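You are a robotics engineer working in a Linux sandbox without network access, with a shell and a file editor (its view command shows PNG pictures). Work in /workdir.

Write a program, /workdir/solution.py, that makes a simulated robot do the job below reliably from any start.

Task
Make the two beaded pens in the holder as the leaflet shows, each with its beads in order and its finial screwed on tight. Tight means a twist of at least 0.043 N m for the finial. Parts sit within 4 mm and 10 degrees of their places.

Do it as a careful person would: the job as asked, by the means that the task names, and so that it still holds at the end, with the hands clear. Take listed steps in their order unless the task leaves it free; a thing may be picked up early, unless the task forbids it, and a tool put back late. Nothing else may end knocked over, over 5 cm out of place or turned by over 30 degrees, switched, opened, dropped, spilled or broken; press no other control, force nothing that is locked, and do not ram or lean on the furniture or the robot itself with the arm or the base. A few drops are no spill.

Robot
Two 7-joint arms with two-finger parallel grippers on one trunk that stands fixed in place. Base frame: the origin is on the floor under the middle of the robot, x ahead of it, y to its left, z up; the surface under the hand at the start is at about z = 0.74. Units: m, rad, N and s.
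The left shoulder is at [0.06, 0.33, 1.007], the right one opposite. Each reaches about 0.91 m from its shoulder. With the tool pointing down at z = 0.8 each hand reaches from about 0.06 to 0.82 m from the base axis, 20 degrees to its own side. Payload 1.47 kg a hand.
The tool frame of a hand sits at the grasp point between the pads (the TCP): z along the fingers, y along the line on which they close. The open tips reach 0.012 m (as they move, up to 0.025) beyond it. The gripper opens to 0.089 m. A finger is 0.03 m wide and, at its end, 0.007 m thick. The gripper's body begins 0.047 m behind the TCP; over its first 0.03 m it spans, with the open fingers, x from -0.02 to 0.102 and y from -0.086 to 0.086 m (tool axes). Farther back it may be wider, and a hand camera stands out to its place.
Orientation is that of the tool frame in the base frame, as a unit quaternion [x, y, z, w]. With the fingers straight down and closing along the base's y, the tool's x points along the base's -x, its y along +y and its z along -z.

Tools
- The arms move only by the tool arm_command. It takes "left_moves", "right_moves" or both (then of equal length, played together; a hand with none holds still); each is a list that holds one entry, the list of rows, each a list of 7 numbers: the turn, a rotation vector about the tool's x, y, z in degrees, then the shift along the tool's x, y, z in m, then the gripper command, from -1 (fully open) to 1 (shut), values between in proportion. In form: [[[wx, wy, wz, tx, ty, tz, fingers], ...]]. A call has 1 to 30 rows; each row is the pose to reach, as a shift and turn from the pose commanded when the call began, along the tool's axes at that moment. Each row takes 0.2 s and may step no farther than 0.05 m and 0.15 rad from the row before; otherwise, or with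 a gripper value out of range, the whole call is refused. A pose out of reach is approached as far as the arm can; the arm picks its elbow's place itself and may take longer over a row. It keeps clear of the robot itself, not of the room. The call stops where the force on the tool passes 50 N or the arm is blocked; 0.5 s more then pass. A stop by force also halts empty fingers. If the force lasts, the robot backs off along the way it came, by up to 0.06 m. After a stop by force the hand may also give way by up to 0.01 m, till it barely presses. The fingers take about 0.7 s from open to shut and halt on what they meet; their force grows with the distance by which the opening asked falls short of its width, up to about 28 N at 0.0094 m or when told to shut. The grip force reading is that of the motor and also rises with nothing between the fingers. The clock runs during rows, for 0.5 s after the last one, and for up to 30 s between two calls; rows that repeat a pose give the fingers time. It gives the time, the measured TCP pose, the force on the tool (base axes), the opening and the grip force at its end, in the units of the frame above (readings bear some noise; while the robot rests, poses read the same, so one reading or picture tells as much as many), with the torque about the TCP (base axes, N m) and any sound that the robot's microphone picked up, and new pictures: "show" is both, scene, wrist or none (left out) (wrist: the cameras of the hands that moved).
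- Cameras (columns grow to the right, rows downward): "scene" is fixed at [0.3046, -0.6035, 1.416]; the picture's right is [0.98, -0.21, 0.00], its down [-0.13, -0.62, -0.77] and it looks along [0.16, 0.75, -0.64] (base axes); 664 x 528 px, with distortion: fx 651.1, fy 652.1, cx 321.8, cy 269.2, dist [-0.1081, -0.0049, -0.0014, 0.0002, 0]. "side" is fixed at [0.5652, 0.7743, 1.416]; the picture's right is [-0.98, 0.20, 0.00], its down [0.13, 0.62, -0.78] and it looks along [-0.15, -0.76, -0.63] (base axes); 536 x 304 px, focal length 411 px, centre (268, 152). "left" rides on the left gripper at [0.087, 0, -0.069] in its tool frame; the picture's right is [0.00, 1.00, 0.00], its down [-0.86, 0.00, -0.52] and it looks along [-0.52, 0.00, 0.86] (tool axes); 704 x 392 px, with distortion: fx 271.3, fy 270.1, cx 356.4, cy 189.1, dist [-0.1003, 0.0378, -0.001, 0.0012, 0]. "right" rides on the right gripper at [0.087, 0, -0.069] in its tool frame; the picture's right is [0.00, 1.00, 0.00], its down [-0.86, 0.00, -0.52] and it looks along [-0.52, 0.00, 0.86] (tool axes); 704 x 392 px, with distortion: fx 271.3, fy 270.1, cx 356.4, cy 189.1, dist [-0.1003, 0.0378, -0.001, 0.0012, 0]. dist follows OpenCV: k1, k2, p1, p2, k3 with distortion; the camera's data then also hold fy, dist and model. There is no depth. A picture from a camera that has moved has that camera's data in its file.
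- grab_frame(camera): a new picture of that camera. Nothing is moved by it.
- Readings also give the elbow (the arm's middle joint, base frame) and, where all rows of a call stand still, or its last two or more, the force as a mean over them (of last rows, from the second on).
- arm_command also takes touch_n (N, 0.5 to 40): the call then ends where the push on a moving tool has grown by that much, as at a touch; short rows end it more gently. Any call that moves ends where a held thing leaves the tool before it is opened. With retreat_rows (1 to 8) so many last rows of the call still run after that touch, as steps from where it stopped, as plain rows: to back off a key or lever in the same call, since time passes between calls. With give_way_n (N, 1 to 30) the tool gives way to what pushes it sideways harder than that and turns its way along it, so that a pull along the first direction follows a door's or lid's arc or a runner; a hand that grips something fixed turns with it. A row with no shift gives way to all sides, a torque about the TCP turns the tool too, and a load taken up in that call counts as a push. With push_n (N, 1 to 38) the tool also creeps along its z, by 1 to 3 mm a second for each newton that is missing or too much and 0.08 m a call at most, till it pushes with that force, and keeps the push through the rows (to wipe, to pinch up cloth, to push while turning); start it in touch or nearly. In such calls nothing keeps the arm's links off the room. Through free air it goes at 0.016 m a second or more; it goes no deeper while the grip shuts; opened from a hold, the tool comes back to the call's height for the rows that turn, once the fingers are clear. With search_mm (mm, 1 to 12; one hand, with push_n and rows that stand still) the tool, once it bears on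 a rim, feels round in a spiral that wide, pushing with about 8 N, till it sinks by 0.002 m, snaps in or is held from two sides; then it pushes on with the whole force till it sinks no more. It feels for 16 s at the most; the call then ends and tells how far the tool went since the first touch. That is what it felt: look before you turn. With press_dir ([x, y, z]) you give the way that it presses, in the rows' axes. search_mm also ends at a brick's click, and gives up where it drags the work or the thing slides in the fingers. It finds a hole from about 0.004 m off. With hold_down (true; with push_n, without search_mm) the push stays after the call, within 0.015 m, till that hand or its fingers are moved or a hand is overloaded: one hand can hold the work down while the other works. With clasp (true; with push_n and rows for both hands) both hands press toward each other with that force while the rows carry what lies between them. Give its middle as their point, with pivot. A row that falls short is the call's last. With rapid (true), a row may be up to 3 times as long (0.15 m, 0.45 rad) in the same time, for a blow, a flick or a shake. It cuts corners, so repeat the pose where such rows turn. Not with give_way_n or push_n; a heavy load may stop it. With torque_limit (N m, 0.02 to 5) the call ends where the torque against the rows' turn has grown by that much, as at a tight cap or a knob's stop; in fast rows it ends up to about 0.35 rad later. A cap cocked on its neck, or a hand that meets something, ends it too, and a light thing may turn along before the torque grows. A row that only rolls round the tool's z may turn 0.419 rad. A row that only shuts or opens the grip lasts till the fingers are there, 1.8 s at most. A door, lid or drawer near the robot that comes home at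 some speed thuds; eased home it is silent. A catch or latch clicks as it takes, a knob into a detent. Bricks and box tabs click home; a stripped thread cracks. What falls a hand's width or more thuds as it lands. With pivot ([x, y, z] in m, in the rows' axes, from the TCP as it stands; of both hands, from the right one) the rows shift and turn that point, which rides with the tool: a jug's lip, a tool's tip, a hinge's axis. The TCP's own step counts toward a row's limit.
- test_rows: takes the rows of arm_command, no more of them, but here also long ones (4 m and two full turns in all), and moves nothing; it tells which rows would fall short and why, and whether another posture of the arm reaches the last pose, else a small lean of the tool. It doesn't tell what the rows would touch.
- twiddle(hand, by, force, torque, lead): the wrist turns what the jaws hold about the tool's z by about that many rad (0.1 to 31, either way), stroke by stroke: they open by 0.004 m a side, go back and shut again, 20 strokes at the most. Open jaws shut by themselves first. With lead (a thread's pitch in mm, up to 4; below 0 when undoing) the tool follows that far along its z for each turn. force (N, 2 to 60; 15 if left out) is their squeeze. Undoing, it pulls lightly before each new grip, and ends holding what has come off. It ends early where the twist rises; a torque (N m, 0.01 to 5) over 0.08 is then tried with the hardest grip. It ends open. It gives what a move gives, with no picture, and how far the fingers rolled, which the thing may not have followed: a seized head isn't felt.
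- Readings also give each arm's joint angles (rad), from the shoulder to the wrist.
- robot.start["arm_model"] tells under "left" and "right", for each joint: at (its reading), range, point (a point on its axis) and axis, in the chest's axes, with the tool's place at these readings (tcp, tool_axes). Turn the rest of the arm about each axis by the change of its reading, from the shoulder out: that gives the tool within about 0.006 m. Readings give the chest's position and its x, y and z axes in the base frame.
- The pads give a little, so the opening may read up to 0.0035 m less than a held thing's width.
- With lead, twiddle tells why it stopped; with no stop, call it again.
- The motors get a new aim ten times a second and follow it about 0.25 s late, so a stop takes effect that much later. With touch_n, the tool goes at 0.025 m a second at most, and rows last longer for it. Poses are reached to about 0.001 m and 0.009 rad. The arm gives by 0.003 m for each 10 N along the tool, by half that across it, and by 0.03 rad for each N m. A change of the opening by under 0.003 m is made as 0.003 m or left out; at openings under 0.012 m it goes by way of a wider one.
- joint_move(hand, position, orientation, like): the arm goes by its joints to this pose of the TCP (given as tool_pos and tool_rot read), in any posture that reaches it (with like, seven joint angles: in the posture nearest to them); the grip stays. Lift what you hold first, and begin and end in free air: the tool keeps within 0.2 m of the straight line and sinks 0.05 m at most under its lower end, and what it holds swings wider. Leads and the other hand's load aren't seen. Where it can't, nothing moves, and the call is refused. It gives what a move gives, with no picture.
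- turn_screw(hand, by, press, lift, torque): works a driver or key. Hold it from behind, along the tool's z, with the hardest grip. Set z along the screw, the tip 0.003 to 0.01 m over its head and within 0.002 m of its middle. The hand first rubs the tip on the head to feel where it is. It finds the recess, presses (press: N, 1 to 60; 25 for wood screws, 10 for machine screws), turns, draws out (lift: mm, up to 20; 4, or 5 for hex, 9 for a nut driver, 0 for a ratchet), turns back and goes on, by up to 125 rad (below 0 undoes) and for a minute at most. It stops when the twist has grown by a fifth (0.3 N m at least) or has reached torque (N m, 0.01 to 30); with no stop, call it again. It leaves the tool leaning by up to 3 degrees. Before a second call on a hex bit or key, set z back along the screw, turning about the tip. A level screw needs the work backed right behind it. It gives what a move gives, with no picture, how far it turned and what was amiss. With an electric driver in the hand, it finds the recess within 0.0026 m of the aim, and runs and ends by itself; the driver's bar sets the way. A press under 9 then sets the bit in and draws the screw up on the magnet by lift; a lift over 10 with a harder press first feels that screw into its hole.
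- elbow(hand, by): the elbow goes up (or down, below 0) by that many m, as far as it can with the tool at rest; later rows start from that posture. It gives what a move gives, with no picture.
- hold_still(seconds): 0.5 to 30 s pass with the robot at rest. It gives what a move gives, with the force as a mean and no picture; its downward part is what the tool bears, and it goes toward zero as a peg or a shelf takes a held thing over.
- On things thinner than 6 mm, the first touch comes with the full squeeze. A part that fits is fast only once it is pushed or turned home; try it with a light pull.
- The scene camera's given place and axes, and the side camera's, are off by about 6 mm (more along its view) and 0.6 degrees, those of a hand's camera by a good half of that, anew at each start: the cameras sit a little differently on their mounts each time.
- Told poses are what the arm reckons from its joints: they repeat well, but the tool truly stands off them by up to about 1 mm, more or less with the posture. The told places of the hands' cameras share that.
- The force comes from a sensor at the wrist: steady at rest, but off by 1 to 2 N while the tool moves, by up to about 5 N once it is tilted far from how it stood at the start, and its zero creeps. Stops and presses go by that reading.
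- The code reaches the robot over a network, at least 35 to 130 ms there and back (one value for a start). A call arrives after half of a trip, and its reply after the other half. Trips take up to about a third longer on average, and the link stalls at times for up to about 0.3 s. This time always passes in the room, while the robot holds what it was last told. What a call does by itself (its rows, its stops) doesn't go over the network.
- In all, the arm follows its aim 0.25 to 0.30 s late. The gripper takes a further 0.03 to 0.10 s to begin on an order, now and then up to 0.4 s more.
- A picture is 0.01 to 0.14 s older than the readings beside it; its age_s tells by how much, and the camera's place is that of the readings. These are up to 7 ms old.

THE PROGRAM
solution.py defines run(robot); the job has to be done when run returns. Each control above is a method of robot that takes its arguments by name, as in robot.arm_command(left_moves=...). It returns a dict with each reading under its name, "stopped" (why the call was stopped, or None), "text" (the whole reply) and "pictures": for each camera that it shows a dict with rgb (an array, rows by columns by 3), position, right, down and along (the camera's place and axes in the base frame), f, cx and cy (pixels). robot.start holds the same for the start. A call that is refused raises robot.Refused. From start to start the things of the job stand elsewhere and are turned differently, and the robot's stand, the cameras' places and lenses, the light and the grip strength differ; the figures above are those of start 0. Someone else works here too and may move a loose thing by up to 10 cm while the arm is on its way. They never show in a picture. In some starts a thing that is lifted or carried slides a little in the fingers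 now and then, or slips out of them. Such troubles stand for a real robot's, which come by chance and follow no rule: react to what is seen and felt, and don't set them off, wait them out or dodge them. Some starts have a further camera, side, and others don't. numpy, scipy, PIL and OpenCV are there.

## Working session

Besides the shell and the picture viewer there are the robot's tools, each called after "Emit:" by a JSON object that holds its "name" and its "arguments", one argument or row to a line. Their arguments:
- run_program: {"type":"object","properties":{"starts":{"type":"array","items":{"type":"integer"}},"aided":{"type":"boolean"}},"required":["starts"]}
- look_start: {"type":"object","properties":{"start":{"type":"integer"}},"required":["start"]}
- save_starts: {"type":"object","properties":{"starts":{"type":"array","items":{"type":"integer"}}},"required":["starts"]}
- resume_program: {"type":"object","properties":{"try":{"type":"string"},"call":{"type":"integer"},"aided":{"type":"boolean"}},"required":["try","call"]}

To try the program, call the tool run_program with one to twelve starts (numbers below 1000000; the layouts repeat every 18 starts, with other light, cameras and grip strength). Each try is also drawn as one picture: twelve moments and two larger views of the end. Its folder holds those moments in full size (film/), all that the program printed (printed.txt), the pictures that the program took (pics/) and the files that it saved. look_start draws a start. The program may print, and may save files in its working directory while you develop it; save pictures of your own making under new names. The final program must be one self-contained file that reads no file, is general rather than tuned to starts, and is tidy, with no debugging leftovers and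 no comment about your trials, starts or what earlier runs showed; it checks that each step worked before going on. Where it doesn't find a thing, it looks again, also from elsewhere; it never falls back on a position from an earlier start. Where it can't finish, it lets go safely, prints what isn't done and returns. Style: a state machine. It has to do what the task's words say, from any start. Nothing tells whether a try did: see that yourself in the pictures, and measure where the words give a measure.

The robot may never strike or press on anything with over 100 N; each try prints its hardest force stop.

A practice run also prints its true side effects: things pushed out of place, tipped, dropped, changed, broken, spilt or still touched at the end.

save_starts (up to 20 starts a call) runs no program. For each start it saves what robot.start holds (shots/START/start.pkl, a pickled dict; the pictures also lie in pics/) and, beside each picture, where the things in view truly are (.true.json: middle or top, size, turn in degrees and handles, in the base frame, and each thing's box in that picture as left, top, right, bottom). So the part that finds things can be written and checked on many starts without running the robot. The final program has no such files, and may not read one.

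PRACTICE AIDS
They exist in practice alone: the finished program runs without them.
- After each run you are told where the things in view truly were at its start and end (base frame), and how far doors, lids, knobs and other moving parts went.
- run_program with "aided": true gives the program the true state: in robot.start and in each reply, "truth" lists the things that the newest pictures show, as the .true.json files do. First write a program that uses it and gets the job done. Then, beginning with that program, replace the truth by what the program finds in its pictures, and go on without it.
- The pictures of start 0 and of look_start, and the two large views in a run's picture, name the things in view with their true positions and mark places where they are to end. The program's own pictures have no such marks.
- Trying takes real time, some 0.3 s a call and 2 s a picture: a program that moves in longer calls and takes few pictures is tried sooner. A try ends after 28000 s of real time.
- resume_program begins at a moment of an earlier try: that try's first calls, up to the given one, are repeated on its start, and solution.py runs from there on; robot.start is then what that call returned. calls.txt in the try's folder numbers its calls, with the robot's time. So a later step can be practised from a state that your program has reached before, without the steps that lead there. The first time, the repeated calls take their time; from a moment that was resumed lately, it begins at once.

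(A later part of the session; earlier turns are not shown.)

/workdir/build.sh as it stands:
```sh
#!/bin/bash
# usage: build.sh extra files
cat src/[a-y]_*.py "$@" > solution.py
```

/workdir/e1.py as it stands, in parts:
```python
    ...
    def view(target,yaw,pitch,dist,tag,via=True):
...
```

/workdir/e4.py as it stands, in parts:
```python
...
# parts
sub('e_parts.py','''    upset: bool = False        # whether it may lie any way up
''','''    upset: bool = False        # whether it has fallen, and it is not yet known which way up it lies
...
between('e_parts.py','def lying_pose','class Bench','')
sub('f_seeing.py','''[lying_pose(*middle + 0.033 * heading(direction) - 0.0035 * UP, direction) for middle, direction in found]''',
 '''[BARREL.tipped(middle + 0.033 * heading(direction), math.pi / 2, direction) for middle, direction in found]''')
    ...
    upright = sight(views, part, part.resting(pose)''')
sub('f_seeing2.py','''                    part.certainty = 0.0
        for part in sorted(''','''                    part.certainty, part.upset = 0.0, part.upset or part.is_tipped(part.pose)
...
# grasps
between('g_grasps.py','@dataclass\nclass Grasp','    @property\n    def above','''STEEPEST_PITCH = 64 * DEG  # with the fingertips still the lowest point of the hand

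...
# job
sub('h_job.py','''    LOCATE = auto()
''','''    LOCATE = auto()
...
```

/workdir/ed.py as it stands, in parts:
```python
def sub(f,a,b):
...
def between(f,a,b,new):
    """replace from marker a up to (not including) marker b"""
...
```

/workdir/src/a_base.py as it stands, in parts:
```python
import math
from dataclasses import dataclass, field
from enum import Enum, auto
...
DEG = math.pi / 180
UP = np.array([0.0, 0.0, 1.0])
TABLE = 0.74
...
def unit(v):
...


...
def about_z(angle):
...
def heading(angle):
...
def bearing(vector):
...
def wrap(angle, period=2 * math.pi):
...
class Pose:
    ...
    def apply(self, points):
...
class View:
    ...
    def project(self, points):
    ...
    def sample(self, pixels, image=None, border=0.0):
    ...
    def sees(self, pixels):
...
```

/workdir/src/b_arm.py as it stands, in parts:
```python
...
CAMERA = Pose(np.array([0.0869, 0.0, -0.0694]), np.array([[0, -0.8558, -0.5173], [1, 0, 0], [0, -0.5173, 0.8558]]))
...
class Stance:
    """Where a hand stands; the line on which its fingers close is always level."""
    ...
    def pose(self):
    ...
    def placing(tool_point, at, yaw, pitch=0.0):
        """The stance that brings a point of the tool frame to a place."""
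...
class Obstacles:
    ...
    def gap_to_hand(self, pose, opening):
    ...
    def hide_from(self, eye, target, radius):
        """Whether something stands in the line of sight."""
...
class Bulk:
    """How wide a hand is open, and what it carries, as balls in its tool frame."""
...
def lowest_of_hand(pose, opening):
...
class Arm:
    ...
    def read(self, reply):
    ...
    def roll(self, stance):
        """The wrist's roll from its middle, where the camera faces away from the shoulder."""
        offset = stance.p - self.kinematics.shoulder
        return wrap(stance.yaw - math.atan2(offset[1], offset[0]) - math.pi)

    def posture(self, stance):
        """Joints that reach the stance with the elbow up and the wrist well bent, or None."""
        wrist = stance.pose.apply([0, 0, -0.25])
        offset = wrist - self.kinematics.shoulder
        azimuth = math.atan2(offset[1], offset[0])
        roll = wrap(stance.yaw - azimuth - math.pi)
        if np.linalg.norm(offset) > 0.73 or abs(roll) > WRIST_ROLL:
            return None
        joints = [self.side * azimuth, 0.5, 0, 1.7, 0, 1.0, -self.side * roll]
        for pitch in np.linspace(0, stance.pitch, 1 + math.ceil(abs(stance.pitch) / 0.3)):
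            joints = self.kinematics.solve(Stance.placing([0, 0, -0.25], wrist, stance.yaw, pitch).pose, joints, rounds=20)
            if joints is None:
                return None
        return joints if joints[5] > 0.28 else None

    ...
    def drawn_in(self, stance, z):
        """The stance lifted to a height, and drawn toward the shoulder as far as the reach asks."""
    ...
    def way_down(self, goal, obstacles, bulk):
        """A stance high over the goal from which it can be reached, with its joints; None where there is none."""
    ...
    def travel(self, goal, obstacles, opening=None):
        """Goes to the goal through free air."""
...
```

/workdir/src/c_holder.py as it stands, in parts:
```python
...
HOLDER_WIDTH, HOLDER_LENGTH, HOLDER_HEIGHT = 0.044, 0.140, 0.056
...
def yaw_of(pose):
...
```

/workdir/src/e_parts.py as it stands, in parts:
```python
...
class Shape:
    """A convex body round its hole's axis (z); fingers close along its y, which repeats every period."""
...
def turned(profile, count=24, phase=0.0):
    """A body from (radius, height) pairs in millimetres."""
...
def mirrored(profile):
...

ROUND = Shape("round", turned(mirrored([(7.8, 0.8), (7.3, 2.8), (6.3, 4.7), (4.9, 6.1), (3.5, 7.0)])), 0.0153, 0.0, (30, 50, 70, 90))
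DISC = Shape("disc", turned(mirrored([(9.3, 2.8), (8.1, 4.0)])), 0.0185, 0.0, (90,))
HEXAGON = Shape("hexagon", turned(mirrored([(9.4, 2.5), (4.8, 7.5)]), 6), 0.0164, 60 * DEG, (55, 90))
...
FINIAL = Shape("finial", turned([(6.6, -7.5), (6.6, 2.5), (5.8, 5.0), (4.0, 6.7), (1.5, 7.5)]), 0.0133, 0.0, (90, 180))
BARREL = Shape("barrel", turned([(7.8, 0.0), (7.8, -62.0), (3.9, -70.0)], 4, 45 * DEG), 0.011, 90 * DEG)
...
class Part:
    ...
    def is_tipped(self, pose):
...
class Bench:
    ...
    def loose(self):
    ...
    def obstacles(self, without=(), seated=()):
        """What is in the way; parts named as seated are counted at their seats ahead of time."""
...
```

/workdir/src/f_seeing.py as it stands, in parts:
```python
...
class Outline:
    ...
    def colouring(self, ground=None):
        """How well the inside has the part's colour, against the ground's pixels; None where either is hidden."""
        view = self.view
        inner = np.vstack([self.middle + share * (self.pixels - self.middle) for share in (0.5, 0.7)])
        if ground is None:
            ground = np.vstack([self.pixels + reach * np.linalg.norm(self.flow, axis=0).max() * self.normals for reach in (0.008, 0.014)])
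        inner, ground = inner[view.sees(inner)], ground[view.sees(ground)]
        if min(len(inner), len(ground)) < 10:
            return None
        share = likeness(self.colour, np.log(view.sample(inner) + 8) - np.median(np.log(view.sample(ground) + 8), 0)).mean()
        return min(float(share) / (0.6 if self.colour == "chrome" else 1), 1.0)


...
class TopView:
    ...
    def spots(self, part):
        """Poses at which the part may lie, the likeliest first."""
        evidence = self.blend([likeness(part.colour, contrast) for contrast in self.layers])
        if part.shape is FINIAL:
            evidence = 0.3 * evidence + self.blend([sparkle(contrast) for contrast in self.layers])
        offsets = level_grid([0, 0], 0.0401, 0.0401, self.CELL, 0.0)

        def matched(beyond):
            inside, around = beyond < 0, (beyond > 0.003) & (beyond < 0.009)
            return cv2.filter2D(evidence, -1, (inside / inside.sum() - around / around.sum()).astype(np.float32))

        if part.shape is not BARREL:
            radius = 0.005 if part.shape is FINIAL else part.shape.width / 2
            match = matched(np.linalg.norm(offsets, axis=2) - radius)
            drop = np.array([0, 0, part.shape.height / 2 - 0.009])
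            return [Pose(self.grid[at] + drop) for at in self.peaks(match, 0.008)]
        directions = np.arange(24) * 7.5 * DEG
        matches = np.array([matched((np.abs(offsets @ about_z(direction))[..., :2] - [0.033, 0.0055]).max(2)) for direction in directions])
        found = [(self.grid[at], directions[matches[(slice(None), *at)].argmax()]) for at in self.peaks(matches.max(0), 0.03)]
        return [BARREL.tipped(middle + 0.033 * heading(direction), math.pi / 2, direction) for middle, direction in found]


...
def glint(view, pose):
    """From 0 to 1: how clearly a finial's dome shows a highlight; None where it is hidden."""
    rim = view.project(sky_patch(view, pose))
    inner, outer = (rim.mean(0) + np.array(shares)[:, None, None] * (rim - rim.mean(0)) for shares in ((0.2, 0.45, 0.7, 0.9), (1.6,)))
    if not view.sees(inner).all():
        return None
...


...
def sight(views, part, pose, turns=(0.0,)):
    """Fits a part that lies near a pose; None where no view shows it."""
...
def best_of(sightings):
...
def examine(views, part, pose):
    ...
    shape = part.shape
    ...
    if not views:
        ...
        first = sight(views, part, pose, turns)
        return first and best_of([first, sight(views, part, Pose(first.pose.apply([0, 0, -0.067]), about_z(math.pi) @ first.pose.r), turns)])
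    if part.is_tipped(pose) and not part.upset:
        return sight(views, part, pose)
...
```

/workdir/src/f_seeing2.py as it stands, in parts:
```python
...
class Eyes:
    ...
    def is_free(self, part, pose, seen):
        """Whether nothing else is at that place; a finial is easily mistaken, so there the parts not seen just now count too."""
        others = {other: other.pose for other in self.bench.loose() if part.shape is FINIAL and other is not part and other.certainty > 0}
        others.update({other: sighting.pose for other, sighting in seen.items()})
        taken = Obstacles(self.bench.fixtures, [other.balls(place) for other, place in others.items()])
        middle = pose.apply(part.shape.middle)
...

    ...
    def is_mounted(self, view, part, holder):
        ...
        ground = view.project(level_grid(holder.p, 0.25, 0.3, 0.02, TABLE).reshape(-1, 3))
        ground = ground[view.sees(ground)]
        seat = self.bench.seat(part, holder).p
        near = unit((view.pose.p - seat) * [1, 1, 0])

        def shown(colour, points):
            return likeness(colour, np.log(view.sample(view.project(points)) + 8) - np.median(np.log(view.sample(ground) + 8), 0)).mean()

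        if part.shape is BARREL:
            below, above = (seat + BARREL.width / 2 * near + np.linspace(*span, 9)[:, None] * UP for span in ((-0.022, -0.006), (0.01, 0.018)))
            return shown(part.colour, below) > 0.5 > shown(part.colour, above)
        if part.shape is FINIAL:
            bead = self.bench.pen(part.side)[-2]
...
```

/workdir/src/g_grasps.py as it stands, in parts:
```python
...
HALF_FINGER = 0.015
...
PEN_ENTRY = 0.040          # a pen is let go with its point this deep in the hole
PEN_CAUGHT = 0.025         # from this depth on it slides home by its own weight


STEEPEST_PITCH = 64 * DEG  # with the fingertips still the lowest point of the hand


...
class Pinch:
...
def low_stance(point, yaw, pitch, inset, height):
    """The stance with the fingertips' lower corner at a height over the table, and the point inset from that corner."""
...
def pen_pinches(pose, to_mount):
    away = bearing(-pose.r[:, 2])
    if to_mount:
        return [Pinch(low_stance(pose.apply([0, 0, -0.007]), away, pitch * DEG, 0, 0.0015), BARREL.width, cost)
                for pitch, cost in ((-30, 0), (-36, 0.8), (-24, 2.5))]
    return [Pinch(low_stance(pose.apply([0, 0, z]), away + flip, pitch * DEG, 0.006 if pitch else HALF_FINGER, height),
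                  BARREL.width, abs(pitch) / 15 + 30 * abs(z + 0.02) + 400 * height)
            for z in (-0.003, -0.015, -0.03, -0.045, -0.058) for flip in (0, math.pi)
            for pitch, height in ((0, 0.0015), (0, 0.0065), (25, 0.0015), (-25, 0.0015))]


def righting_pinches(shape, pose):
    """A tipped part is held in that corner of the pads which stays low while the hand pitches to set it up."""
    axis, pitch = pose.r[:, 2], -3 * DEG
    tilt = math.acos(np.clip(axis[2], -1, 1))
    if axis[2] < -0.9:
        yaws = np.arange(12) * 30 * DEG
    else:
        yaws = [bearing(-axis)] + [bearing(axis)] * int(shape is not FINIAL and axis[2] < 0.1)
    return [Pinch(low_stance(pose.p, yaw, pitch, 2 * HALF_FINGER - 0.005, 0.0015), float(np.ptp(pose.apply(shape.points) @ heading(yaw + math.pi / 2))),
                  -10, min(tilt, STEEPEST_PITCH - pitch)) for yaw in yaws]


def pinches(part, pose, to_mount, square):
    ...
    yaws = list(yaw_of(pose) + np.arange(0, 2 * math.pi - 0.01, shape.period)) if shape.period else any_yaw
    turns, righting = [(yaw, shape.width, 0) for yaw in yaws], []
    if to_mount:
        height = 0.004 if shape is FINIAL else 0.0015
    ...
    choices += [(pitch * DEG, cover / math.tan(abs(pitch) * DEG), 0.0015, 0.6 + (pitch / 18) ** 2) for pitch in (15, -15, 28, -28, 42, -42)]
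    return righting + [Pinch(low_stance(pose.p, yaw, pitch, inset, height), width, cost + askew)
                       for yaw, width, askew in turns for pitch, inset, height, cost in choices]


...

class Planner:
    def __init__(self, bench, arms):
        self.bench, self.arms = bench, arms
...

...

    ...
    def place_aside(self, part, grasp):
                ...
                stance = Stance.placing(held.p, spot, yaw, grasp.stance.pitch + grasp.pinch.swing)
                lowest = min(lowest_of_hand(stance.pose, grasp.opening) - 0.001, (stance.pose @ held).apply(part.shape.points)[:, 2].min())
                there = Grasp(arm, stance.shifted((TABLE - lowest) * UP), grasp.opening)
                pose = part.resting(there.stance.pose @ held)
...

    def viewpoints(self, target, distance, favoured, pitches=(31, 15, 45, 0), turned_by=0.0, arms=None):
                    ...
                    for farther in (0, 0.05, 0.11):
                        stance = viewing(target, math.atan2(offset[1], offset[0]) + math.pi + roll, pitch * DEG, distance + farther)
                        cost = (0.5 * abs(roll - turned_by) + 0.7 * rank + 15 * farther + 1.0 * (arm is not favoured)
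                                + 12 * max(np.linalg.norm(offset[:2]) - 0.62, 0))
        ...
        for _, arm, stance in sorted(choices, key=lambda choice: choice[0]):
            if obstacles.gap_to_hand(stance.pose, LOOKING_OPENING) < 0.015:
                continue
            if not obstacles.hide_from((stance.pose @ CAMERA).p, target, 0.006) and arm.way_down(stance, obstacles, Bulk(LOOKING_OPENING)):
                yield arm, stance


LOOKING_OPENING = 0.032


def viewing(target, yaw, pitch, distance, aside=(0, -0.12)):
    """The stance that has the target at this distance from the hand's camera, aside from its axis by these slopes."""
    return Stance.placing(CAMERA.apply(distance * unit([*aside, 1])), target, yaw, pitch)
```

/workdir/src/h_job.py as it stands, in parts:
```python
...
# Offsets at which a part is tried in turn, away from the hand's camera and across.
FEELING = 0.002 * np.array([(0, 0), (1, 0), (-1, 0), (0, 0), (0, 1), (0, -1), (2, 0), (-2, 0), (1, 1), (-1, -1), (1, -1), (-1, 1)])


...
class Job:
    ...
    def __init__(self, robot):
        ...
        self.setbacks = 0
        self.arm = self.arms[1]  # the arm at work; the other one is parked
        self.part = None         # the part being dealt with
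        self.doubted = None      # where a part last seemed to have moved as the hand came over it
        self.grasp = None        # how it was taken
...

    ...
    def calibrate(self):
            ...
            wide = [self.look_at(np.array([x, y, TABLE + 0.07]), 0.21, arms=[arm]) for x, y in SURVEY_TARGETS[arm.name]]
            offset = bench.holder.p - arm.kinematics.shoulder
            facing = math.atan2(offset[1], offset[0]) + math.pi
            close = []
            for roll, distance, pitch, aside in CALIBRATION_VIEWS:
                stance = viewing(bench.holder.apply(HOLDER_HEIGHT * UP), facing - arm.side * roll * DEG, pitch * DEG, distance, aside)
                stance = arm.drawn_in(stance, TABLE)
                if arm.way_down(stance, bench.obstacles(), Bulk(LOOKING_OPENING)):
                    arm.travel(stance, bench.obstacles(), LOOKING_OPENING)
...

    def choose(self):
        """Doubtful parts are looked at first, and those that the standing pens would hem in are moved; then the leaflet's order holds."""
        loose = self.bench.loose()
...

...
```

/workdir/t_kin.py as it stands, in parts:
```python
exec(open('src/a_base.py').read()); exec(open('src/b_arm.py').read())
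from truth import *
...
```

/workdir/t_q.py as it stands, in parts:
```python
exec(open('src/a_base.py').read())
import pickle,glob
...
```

```bash
cd /workdir; cp -r src src_031; python - <<'E'
from ed import *
sub('a_base.py','import math\nfrom dataclasses','''"""Makes the two beaded pens of the leaflet.

The hands' cameras find the holder, the leaflet's board and the parts. The parts are then mounted one by one in the order
of the leaflet's steps: the pens go into the holder, the beads onto the rods, and the finials are screwed on to a torque.
Each part is looked at before it is taken, felt into its place and looked at again there. One that lies awkwardly is first
put down elsewhere, and one that has moved or fallen is searched for. The state machine is Job, at the end of this file.
"""
import math
from dataclasses''')
sub('e_parts.py','''ROUND = Shape("round", turned(mirrored([(7.8, 0.8), (7.3, 2.8), (6.3, 4.7), (4.9, 6.1), (3.5, 7.0)])), 0.0153, 0.0, (30, 50, 70, 90))''',
'''ROUND = Shape("round", turned(mirrored([(7.8, 0.8), (7.3, 2.8), (6.3, 4.7), (4.9, 6.1), (3.5, 7.0)])),
              0.0153, 0.0, (30, 50, 70, 90))''')
sub('f_seeing.py','''            ground = np.vstack([self.pixels + reach * np.linalg.norm(self.flow, axis=0).max() * self.normals for reach in (0.008, 0.014)])
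''','''            scale = np.linalg.norm(self.flow, axis=0).max()
            ground = np.vstack([self.pixels + reach * scale * self.normals for reach in (0.008, 0.014)])
''')
sub('f_seeing.py','''        matches = np.array([matched((np.abs(offsets @ about_z(direction))[..., :2] - [0.033, 0.0055]).max(2)) for direction in directions])
''','''        matches = np.array([matched((np.abs(offsets @ about_z(direction))[..., :2] - [0.033, 0.0055]).max(2))
                            for direction in directions])
''')
sub('f_seeing.py','''    inner, outer = (rim.mean(0) + np.array(shares)[:, None, None] * (rim - rim.mean(0)) for shares in ((0.2, 0.45, 0.7, 0.9), (1.6,)))
''','''    middle = rim.mean(0)
    inner, outer = (middle + np.array(shares)[:, None, None] * (rim - middle) for shares in ((0.2, 0.45, 0.7, 0.9), (1.6,)))
''')
sub('f_seeing.py','''        return first and best_of([first, sight(views, part, Pose(first.pose.apply([0, 0, -0.067]), about_z(math.pi) @ first.pose.r), turns)])
''','''        if first is None:
            return None
        reversed_pose = Pose(first.pose.apply([0, 0, -0.067]), about_z(math.pi) @ first.pose.r)
        return best_of([first, sight(views, part, reversed_pose, turns)])
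''')
sub('f_seeing2.py','''        others = {other: other.pose for other in self.bench.loose() if part.shape is FINIAL and other is not part and other.certainty > 0}
''','''        others = {other: other.pose for other in self.bench.loose()
                  if part.shape is FINIAL and other is not part and other.certainty > 0}
''')
sub('f_seeing2.py','''        ground = ground[view.sees(ground)]
        seat =''','''        table = np.median(np.log(view.sample(ground[view.sees(ground)]) + 8), 0)
        seat =''')
sub('f_seeing2.py','''np.log(view.sample(view.project(points)) + 8) - np.median(np.log(view.sample(ground) + 8), 0)).mean()''','''np.log(view.sample(view.project(points)) + 8) - table).mean()''')
sub('f_seeing2.py','''            below, above = (seat + BARREL.width / 2 * near + np.linspace(*span, 9)[:, None] * UP for span in ((-0.022, -0.006), (0.01, 0.018)))
''','''            below, above = (seat + BARREL.width / 2 * near + np.linspace(*span, 9)[:, None] * UP
                            for span in ((-0.022, -0.006), (0.01, 0.018)))
''')
sub('g_grasps.py','''PEN_CAUGHT = 0.025         # from this depth on it slides home by its own weight


STEEPEST_PITCH = 64 * DEG  # with the fingertips still the lowest point of the hand
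''','''PEN_CAUGHT = 0.025         # from this depth on it slides home by its own weight
STEEPEST_PITCH = 64 * DEG  # with the fingertips still the lowest point of the hand
LOOKING_OPENING = 0.032
''')
sub('g_grasps.py','''LOOKING_OPENING = 0.032


def viewing(target, yaw, pitch, distance, aside=(0, -0.12)):
    """The stance that has the target at this distance from the hand's camera, aside from its axis by these slopes."""
    return Stance.placing(CAMERA.apply(distance * unit([*aside, 1])), target, yaw, pitch)
''','@@@')
s=open('src/g_grasps.py').read().replace('\n\n\n@@@','\n'); open('src/g_grasps.py','w').write(s)
sub('g_grasps.py','''class Planner:
''','''def viewing(target, yaw, pitch, distance, aside=(0, -0.12)):
    """The stance that has the target at this distance from the hand's camera, aside from its axis by these slopes."""
    return Stance.placing(CAMERA.apply(distance * unit([*aside, 1])), target, yaw, pitch)


class Planner:
''')
sub('g_grasps.py','''    return [Pinch(low_stance(pose.p, yaw, pitch, 2 * HALF_FINGER - 0.005, 0.0015), float(np.ptp(pose.apply(shape.points) @ heading(yaw + math.pi / 2))),
                  -10, min(tilt, STEEPEST_PITCH - pitch)) for yaw in yaws]
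''','''    return [Pinch(low_stance(pose.p, yaw, pitch, 2 * HALF_FINGER - 0.005, 0.0015),
                  width=float(np.ptp(pose.apply(shape.points) @ heading(yaw + math.pi / 2))),
                  cost=-10, swing=min(tilt, STEEPEST_PITCH - pitch)) for yaw in yaws]
''')
between('g_grasps.py','''    if to_mount:
        height = 0.004''','''    return righting +''','''    if to_mount:
        height = 0.004 if shape is FINIAL else 0.0015
        stances = [] if part.is_tipped(pose) else [low_stance(pose.p, yaw, 0, HALF_FINGER, height) for yaw in yaws]
        return [Pinch(stance, shape.width) for stance in stances]
    turns, righting = [(yaw, shape.width, 0) for yaw in yaws], []
    if part.is_tipped(pose):
        square_to_axis = bearing(pose.r[:, 2]) + np.arange(0, 360, 180 if shape is DISC else 90) * DEG
        turns = [(yaw, 2 * shape.radius, 0) for yaw in square_to_axis]
        righting = righting_pinches(shape, pose)
    elif shape.period:
        turns += [(yaw, 2 * shape.radius, 2 + 16 * (wrap(yaw - yaw_of(pose), shape.period) / shape.period) ** 2)
                  for yaw in any_yaw]
    cover, heights = (0.0018, (0.0015, 0.0035, 0.0043)) if shape is DISC else (0.0035, (0.0015, 0.005, 0.0065))
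    choices = [(0, HALF_FINGER + shift, height, 100 * abs(shift) + 400 * height)
               for shift in (0, 0.005, -0.005, 0.009, -0.009, 0.0115, -0.0115) for height in heights]
    choices += [(pitch * DEG, cover / math.tan(abs(pitch) * DEG), 0.0015, 0.6 + (pitch / 18) ** 2)
                for pitch in (15, -15, 28, -28, 42, -42)]
''')
sub('g_grasps.py','''    turns, righting = [(yaw, shape.width, 0) for yaw in yaws], []
    if to_mount:''','''    if to_mount:''')
sub('g_grasps.py','''                lowest = min(lowest_of_hand(stance.pose, grasp.opening) - 0.001, (stance.pose @ held).apply(part.shape.points)[:, 2].min())
''','''                underside = (stance.pose @ held).apply(part.shape.points)[:, 2].min()
                lowest = min(lowest_of_hand(stance.pose, grasp.opening) - 0.001, underside)
''')
sub('g_grasps.py','''                        stance = viewing(target, math.atan2(offset[1], offset[0]) + math.pi + roll, pitch * DEG, distance + farther)
''','''                        stance = viewing(target, bearing(offset) + math.pi + roll, pitch * DEG, distance + farther)
''')
sub('g_grasps.py','''            if obstacles.gap_to_hand(stance.pose, LOOKING_OPENING) < 0.015:
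                continue
            if not obstacles.hide_from((stance.pose @ CAMERA).p, target, 0.006) and arm.way_down(stance, obstacles, Bulk(LOOKING_OPENING)):
''','''            eye = (stance.pose @ CAMERA).p
            if obstacles.gap_to_hand(stance.pose, LOOKING_OPENING) < 0.015 or obstacles.hide_from(eye, target, 0.006):
                continue
            if arm.way_down(stance, obstacles, Bulk(LOOKING_OPENING)):
''')
sub('h_job.py','''FEELING = 0.002 * np.array([(0, 0), (1, 0), (-1, 0), (0, 0), (0, 1), (0, -1), (2, 0), (-2, 0), (1, 1), (-1, -1), (1, -1), (-1, 1)])''',
'''FEELING = 0.002 * np.array([(0, 0), (1, 0), (-1, 0), (0, 0), (0, 1), (0, -1),
                            (2, 0), (-2, 0), (1, 1), (-1, -1), (1, -1), (-1, 1)])''')
sub('h_job.py','''        arm = self.arm
        arm.travel(Stance(np.array([0.32, -0.48 * arm.side, 1.03]), -100 * DEG * arm.side), self.bench.obstacles(), LOOKING_OPENING)
''','''        side = self.arm.side
        parked = Stance(np.array([0.32, -0.48 * side, 1.03]), -100 * DEG * side)
        self.arm.travel(parked, self.bench.obstacles(), LOOKING_OPENING)
''')
sub('h_job.py','''            offset = bench.holder.p - arm.kinematics.shoulder
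            facing = math.atan2(offset[1], offset[0]) + math.pi
            close = []
''','''            facing = bearing(bench.holder.p - arm.kinematics.shoulder) + math.pi
            top, close = bench.holder.apply(HOLDER_HEIGHT * UP), []
''')
sub('h_job.py','''                stance = viewing(bench.holder.apply(HOLDER_HEIGHT * UP), facing - arm.side * roll * DEG, pitch * DEG, distance, aside)
                stance = arm.drawn_in(stance, TABLE)
''','''                stance = arm.drawn_in(viewing(top, facing - arm.side * roll * DEG, pitch * DEG, distance, aside), TABLE)
''')
sub('h_job.py','''"""Doubtful parts are looked at first, and those that the standing pens would hem in are moved; then the leaflet's order holds."""''',
'''"""The leaflet's order holds; but first doubtful parts are looked at, and those that the pens would hem in are moved."""''')
sub('b_arm.py','''        offset = stance.p - self.kinematics.shoulder
        return wrap(stance.yaw - math.atan2(offset[1], offset[0]) - math.pi)''','''        return wrap(stance.yaw - bearing(stance.p - self.kinematics.shoulder) - math.pi)''')
sub('b_arm.py','''azimuth = math.atan2(offset[1], offset[0])''','''azimuth = bearing(offset)''')
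E
./build.sh; python -c "import solution"; awk 'length>130 {print FILENAME":"FNR": "length}' src/*.py; diff -r src_031 src | grep -c '^[<>]'; tail -5 src/g_grasps.py; sed -n 68,96p src/g_grasps.py
```

```text
102
            eye = (stance.pose @ CAMERA).p
            if obstacles.gap_to_hand(stance.pose, LOOKING_OPENING) < 0.015 or obstacles.hide_from(eye, target, 0.006):
                continue
            if arm.way_down(stance, obstacles, Bulk(LOOKING_OPENING)):
                yield arm, stance
def pinches(part, pose, to_mount, square):
    """The ways to take a part; to be mounted it is held so that the hand can bring it there."""
    shape = part.shape
    if shape is BARREL:
        return pen_pinches(pose, to_mount)
    any_yaw = list(square + np.arange(24) * 15 * DEG)
    yaws = list(yaw_of(pose) + np.arange(0, 2 * math.pi - 0.01, shape.period)) if shape.period else any_yaw
    if to_mount:
        height = 0.004 if shape is FINIAL else 0.0015
        stances = [] if part.is_tipped(pose) else [low_stance(pose.p, yaw, 0, HALF_FINGER, height) for yaw in yaws]
        return [Pinch(stance, shape.width) for stance in stances]
    turns, righting = [(yaw, shape.width, 0) for yaw in yaws], []
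    if part.is_tipped(pose):
        square_to_axis = bearing(pose.r[:, 2]) + np.arange(0, 360, 180 if shape is DISC else 90) * DEG
        turns = [(yaw, 2 * shape.radius, 0) for yaw in square_to_axis]
        righting = righting_pinches(shape, pose)
    elif shape.period:
        turns += [(yaw, 2 * shape.radius, 2 + 16 * (wrap(yaw - yaw_of(pose), shape.period) / shape.period) ** 2)
                  for yaw in any_yaw]
    cover, heights = (0.0018, (0.0015, 0.0035, 0.0043)) if shape is DISC else (0.0035, (0.0015, 0.005, 0.0065))
    choices = [(0, HALF_FINGER + shift, height, 100 * abs(shift) + 400 * height)
               for shift in (0, 0.005, -0.005, 0.009, -0.009, 0.0115, -0.0115) for height in heights]
    choices += [(pitch * DEG, cover / math.tan(abs(pitch) * DEG), 0.0015, 0.6 + (pitch / 18) ** 2)
                for pitch in (15, -15, 28, -28, 42, -42)]
    return righting + [Pinch(low_stance(pose.p, yaw, pitch, inset, height), width, cost + askew)
                       for yaw, width, askew in turns for pitch, inset, height, cost in choices]


def gripped(held):
```

```bash
cd /workdir; ./build.sh x_common.py x7.py; df -h . | tail -1; du -sh runs
```

```text
/dev/vda        252G  9.2G   73G  12% /
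6.0G	runs
```

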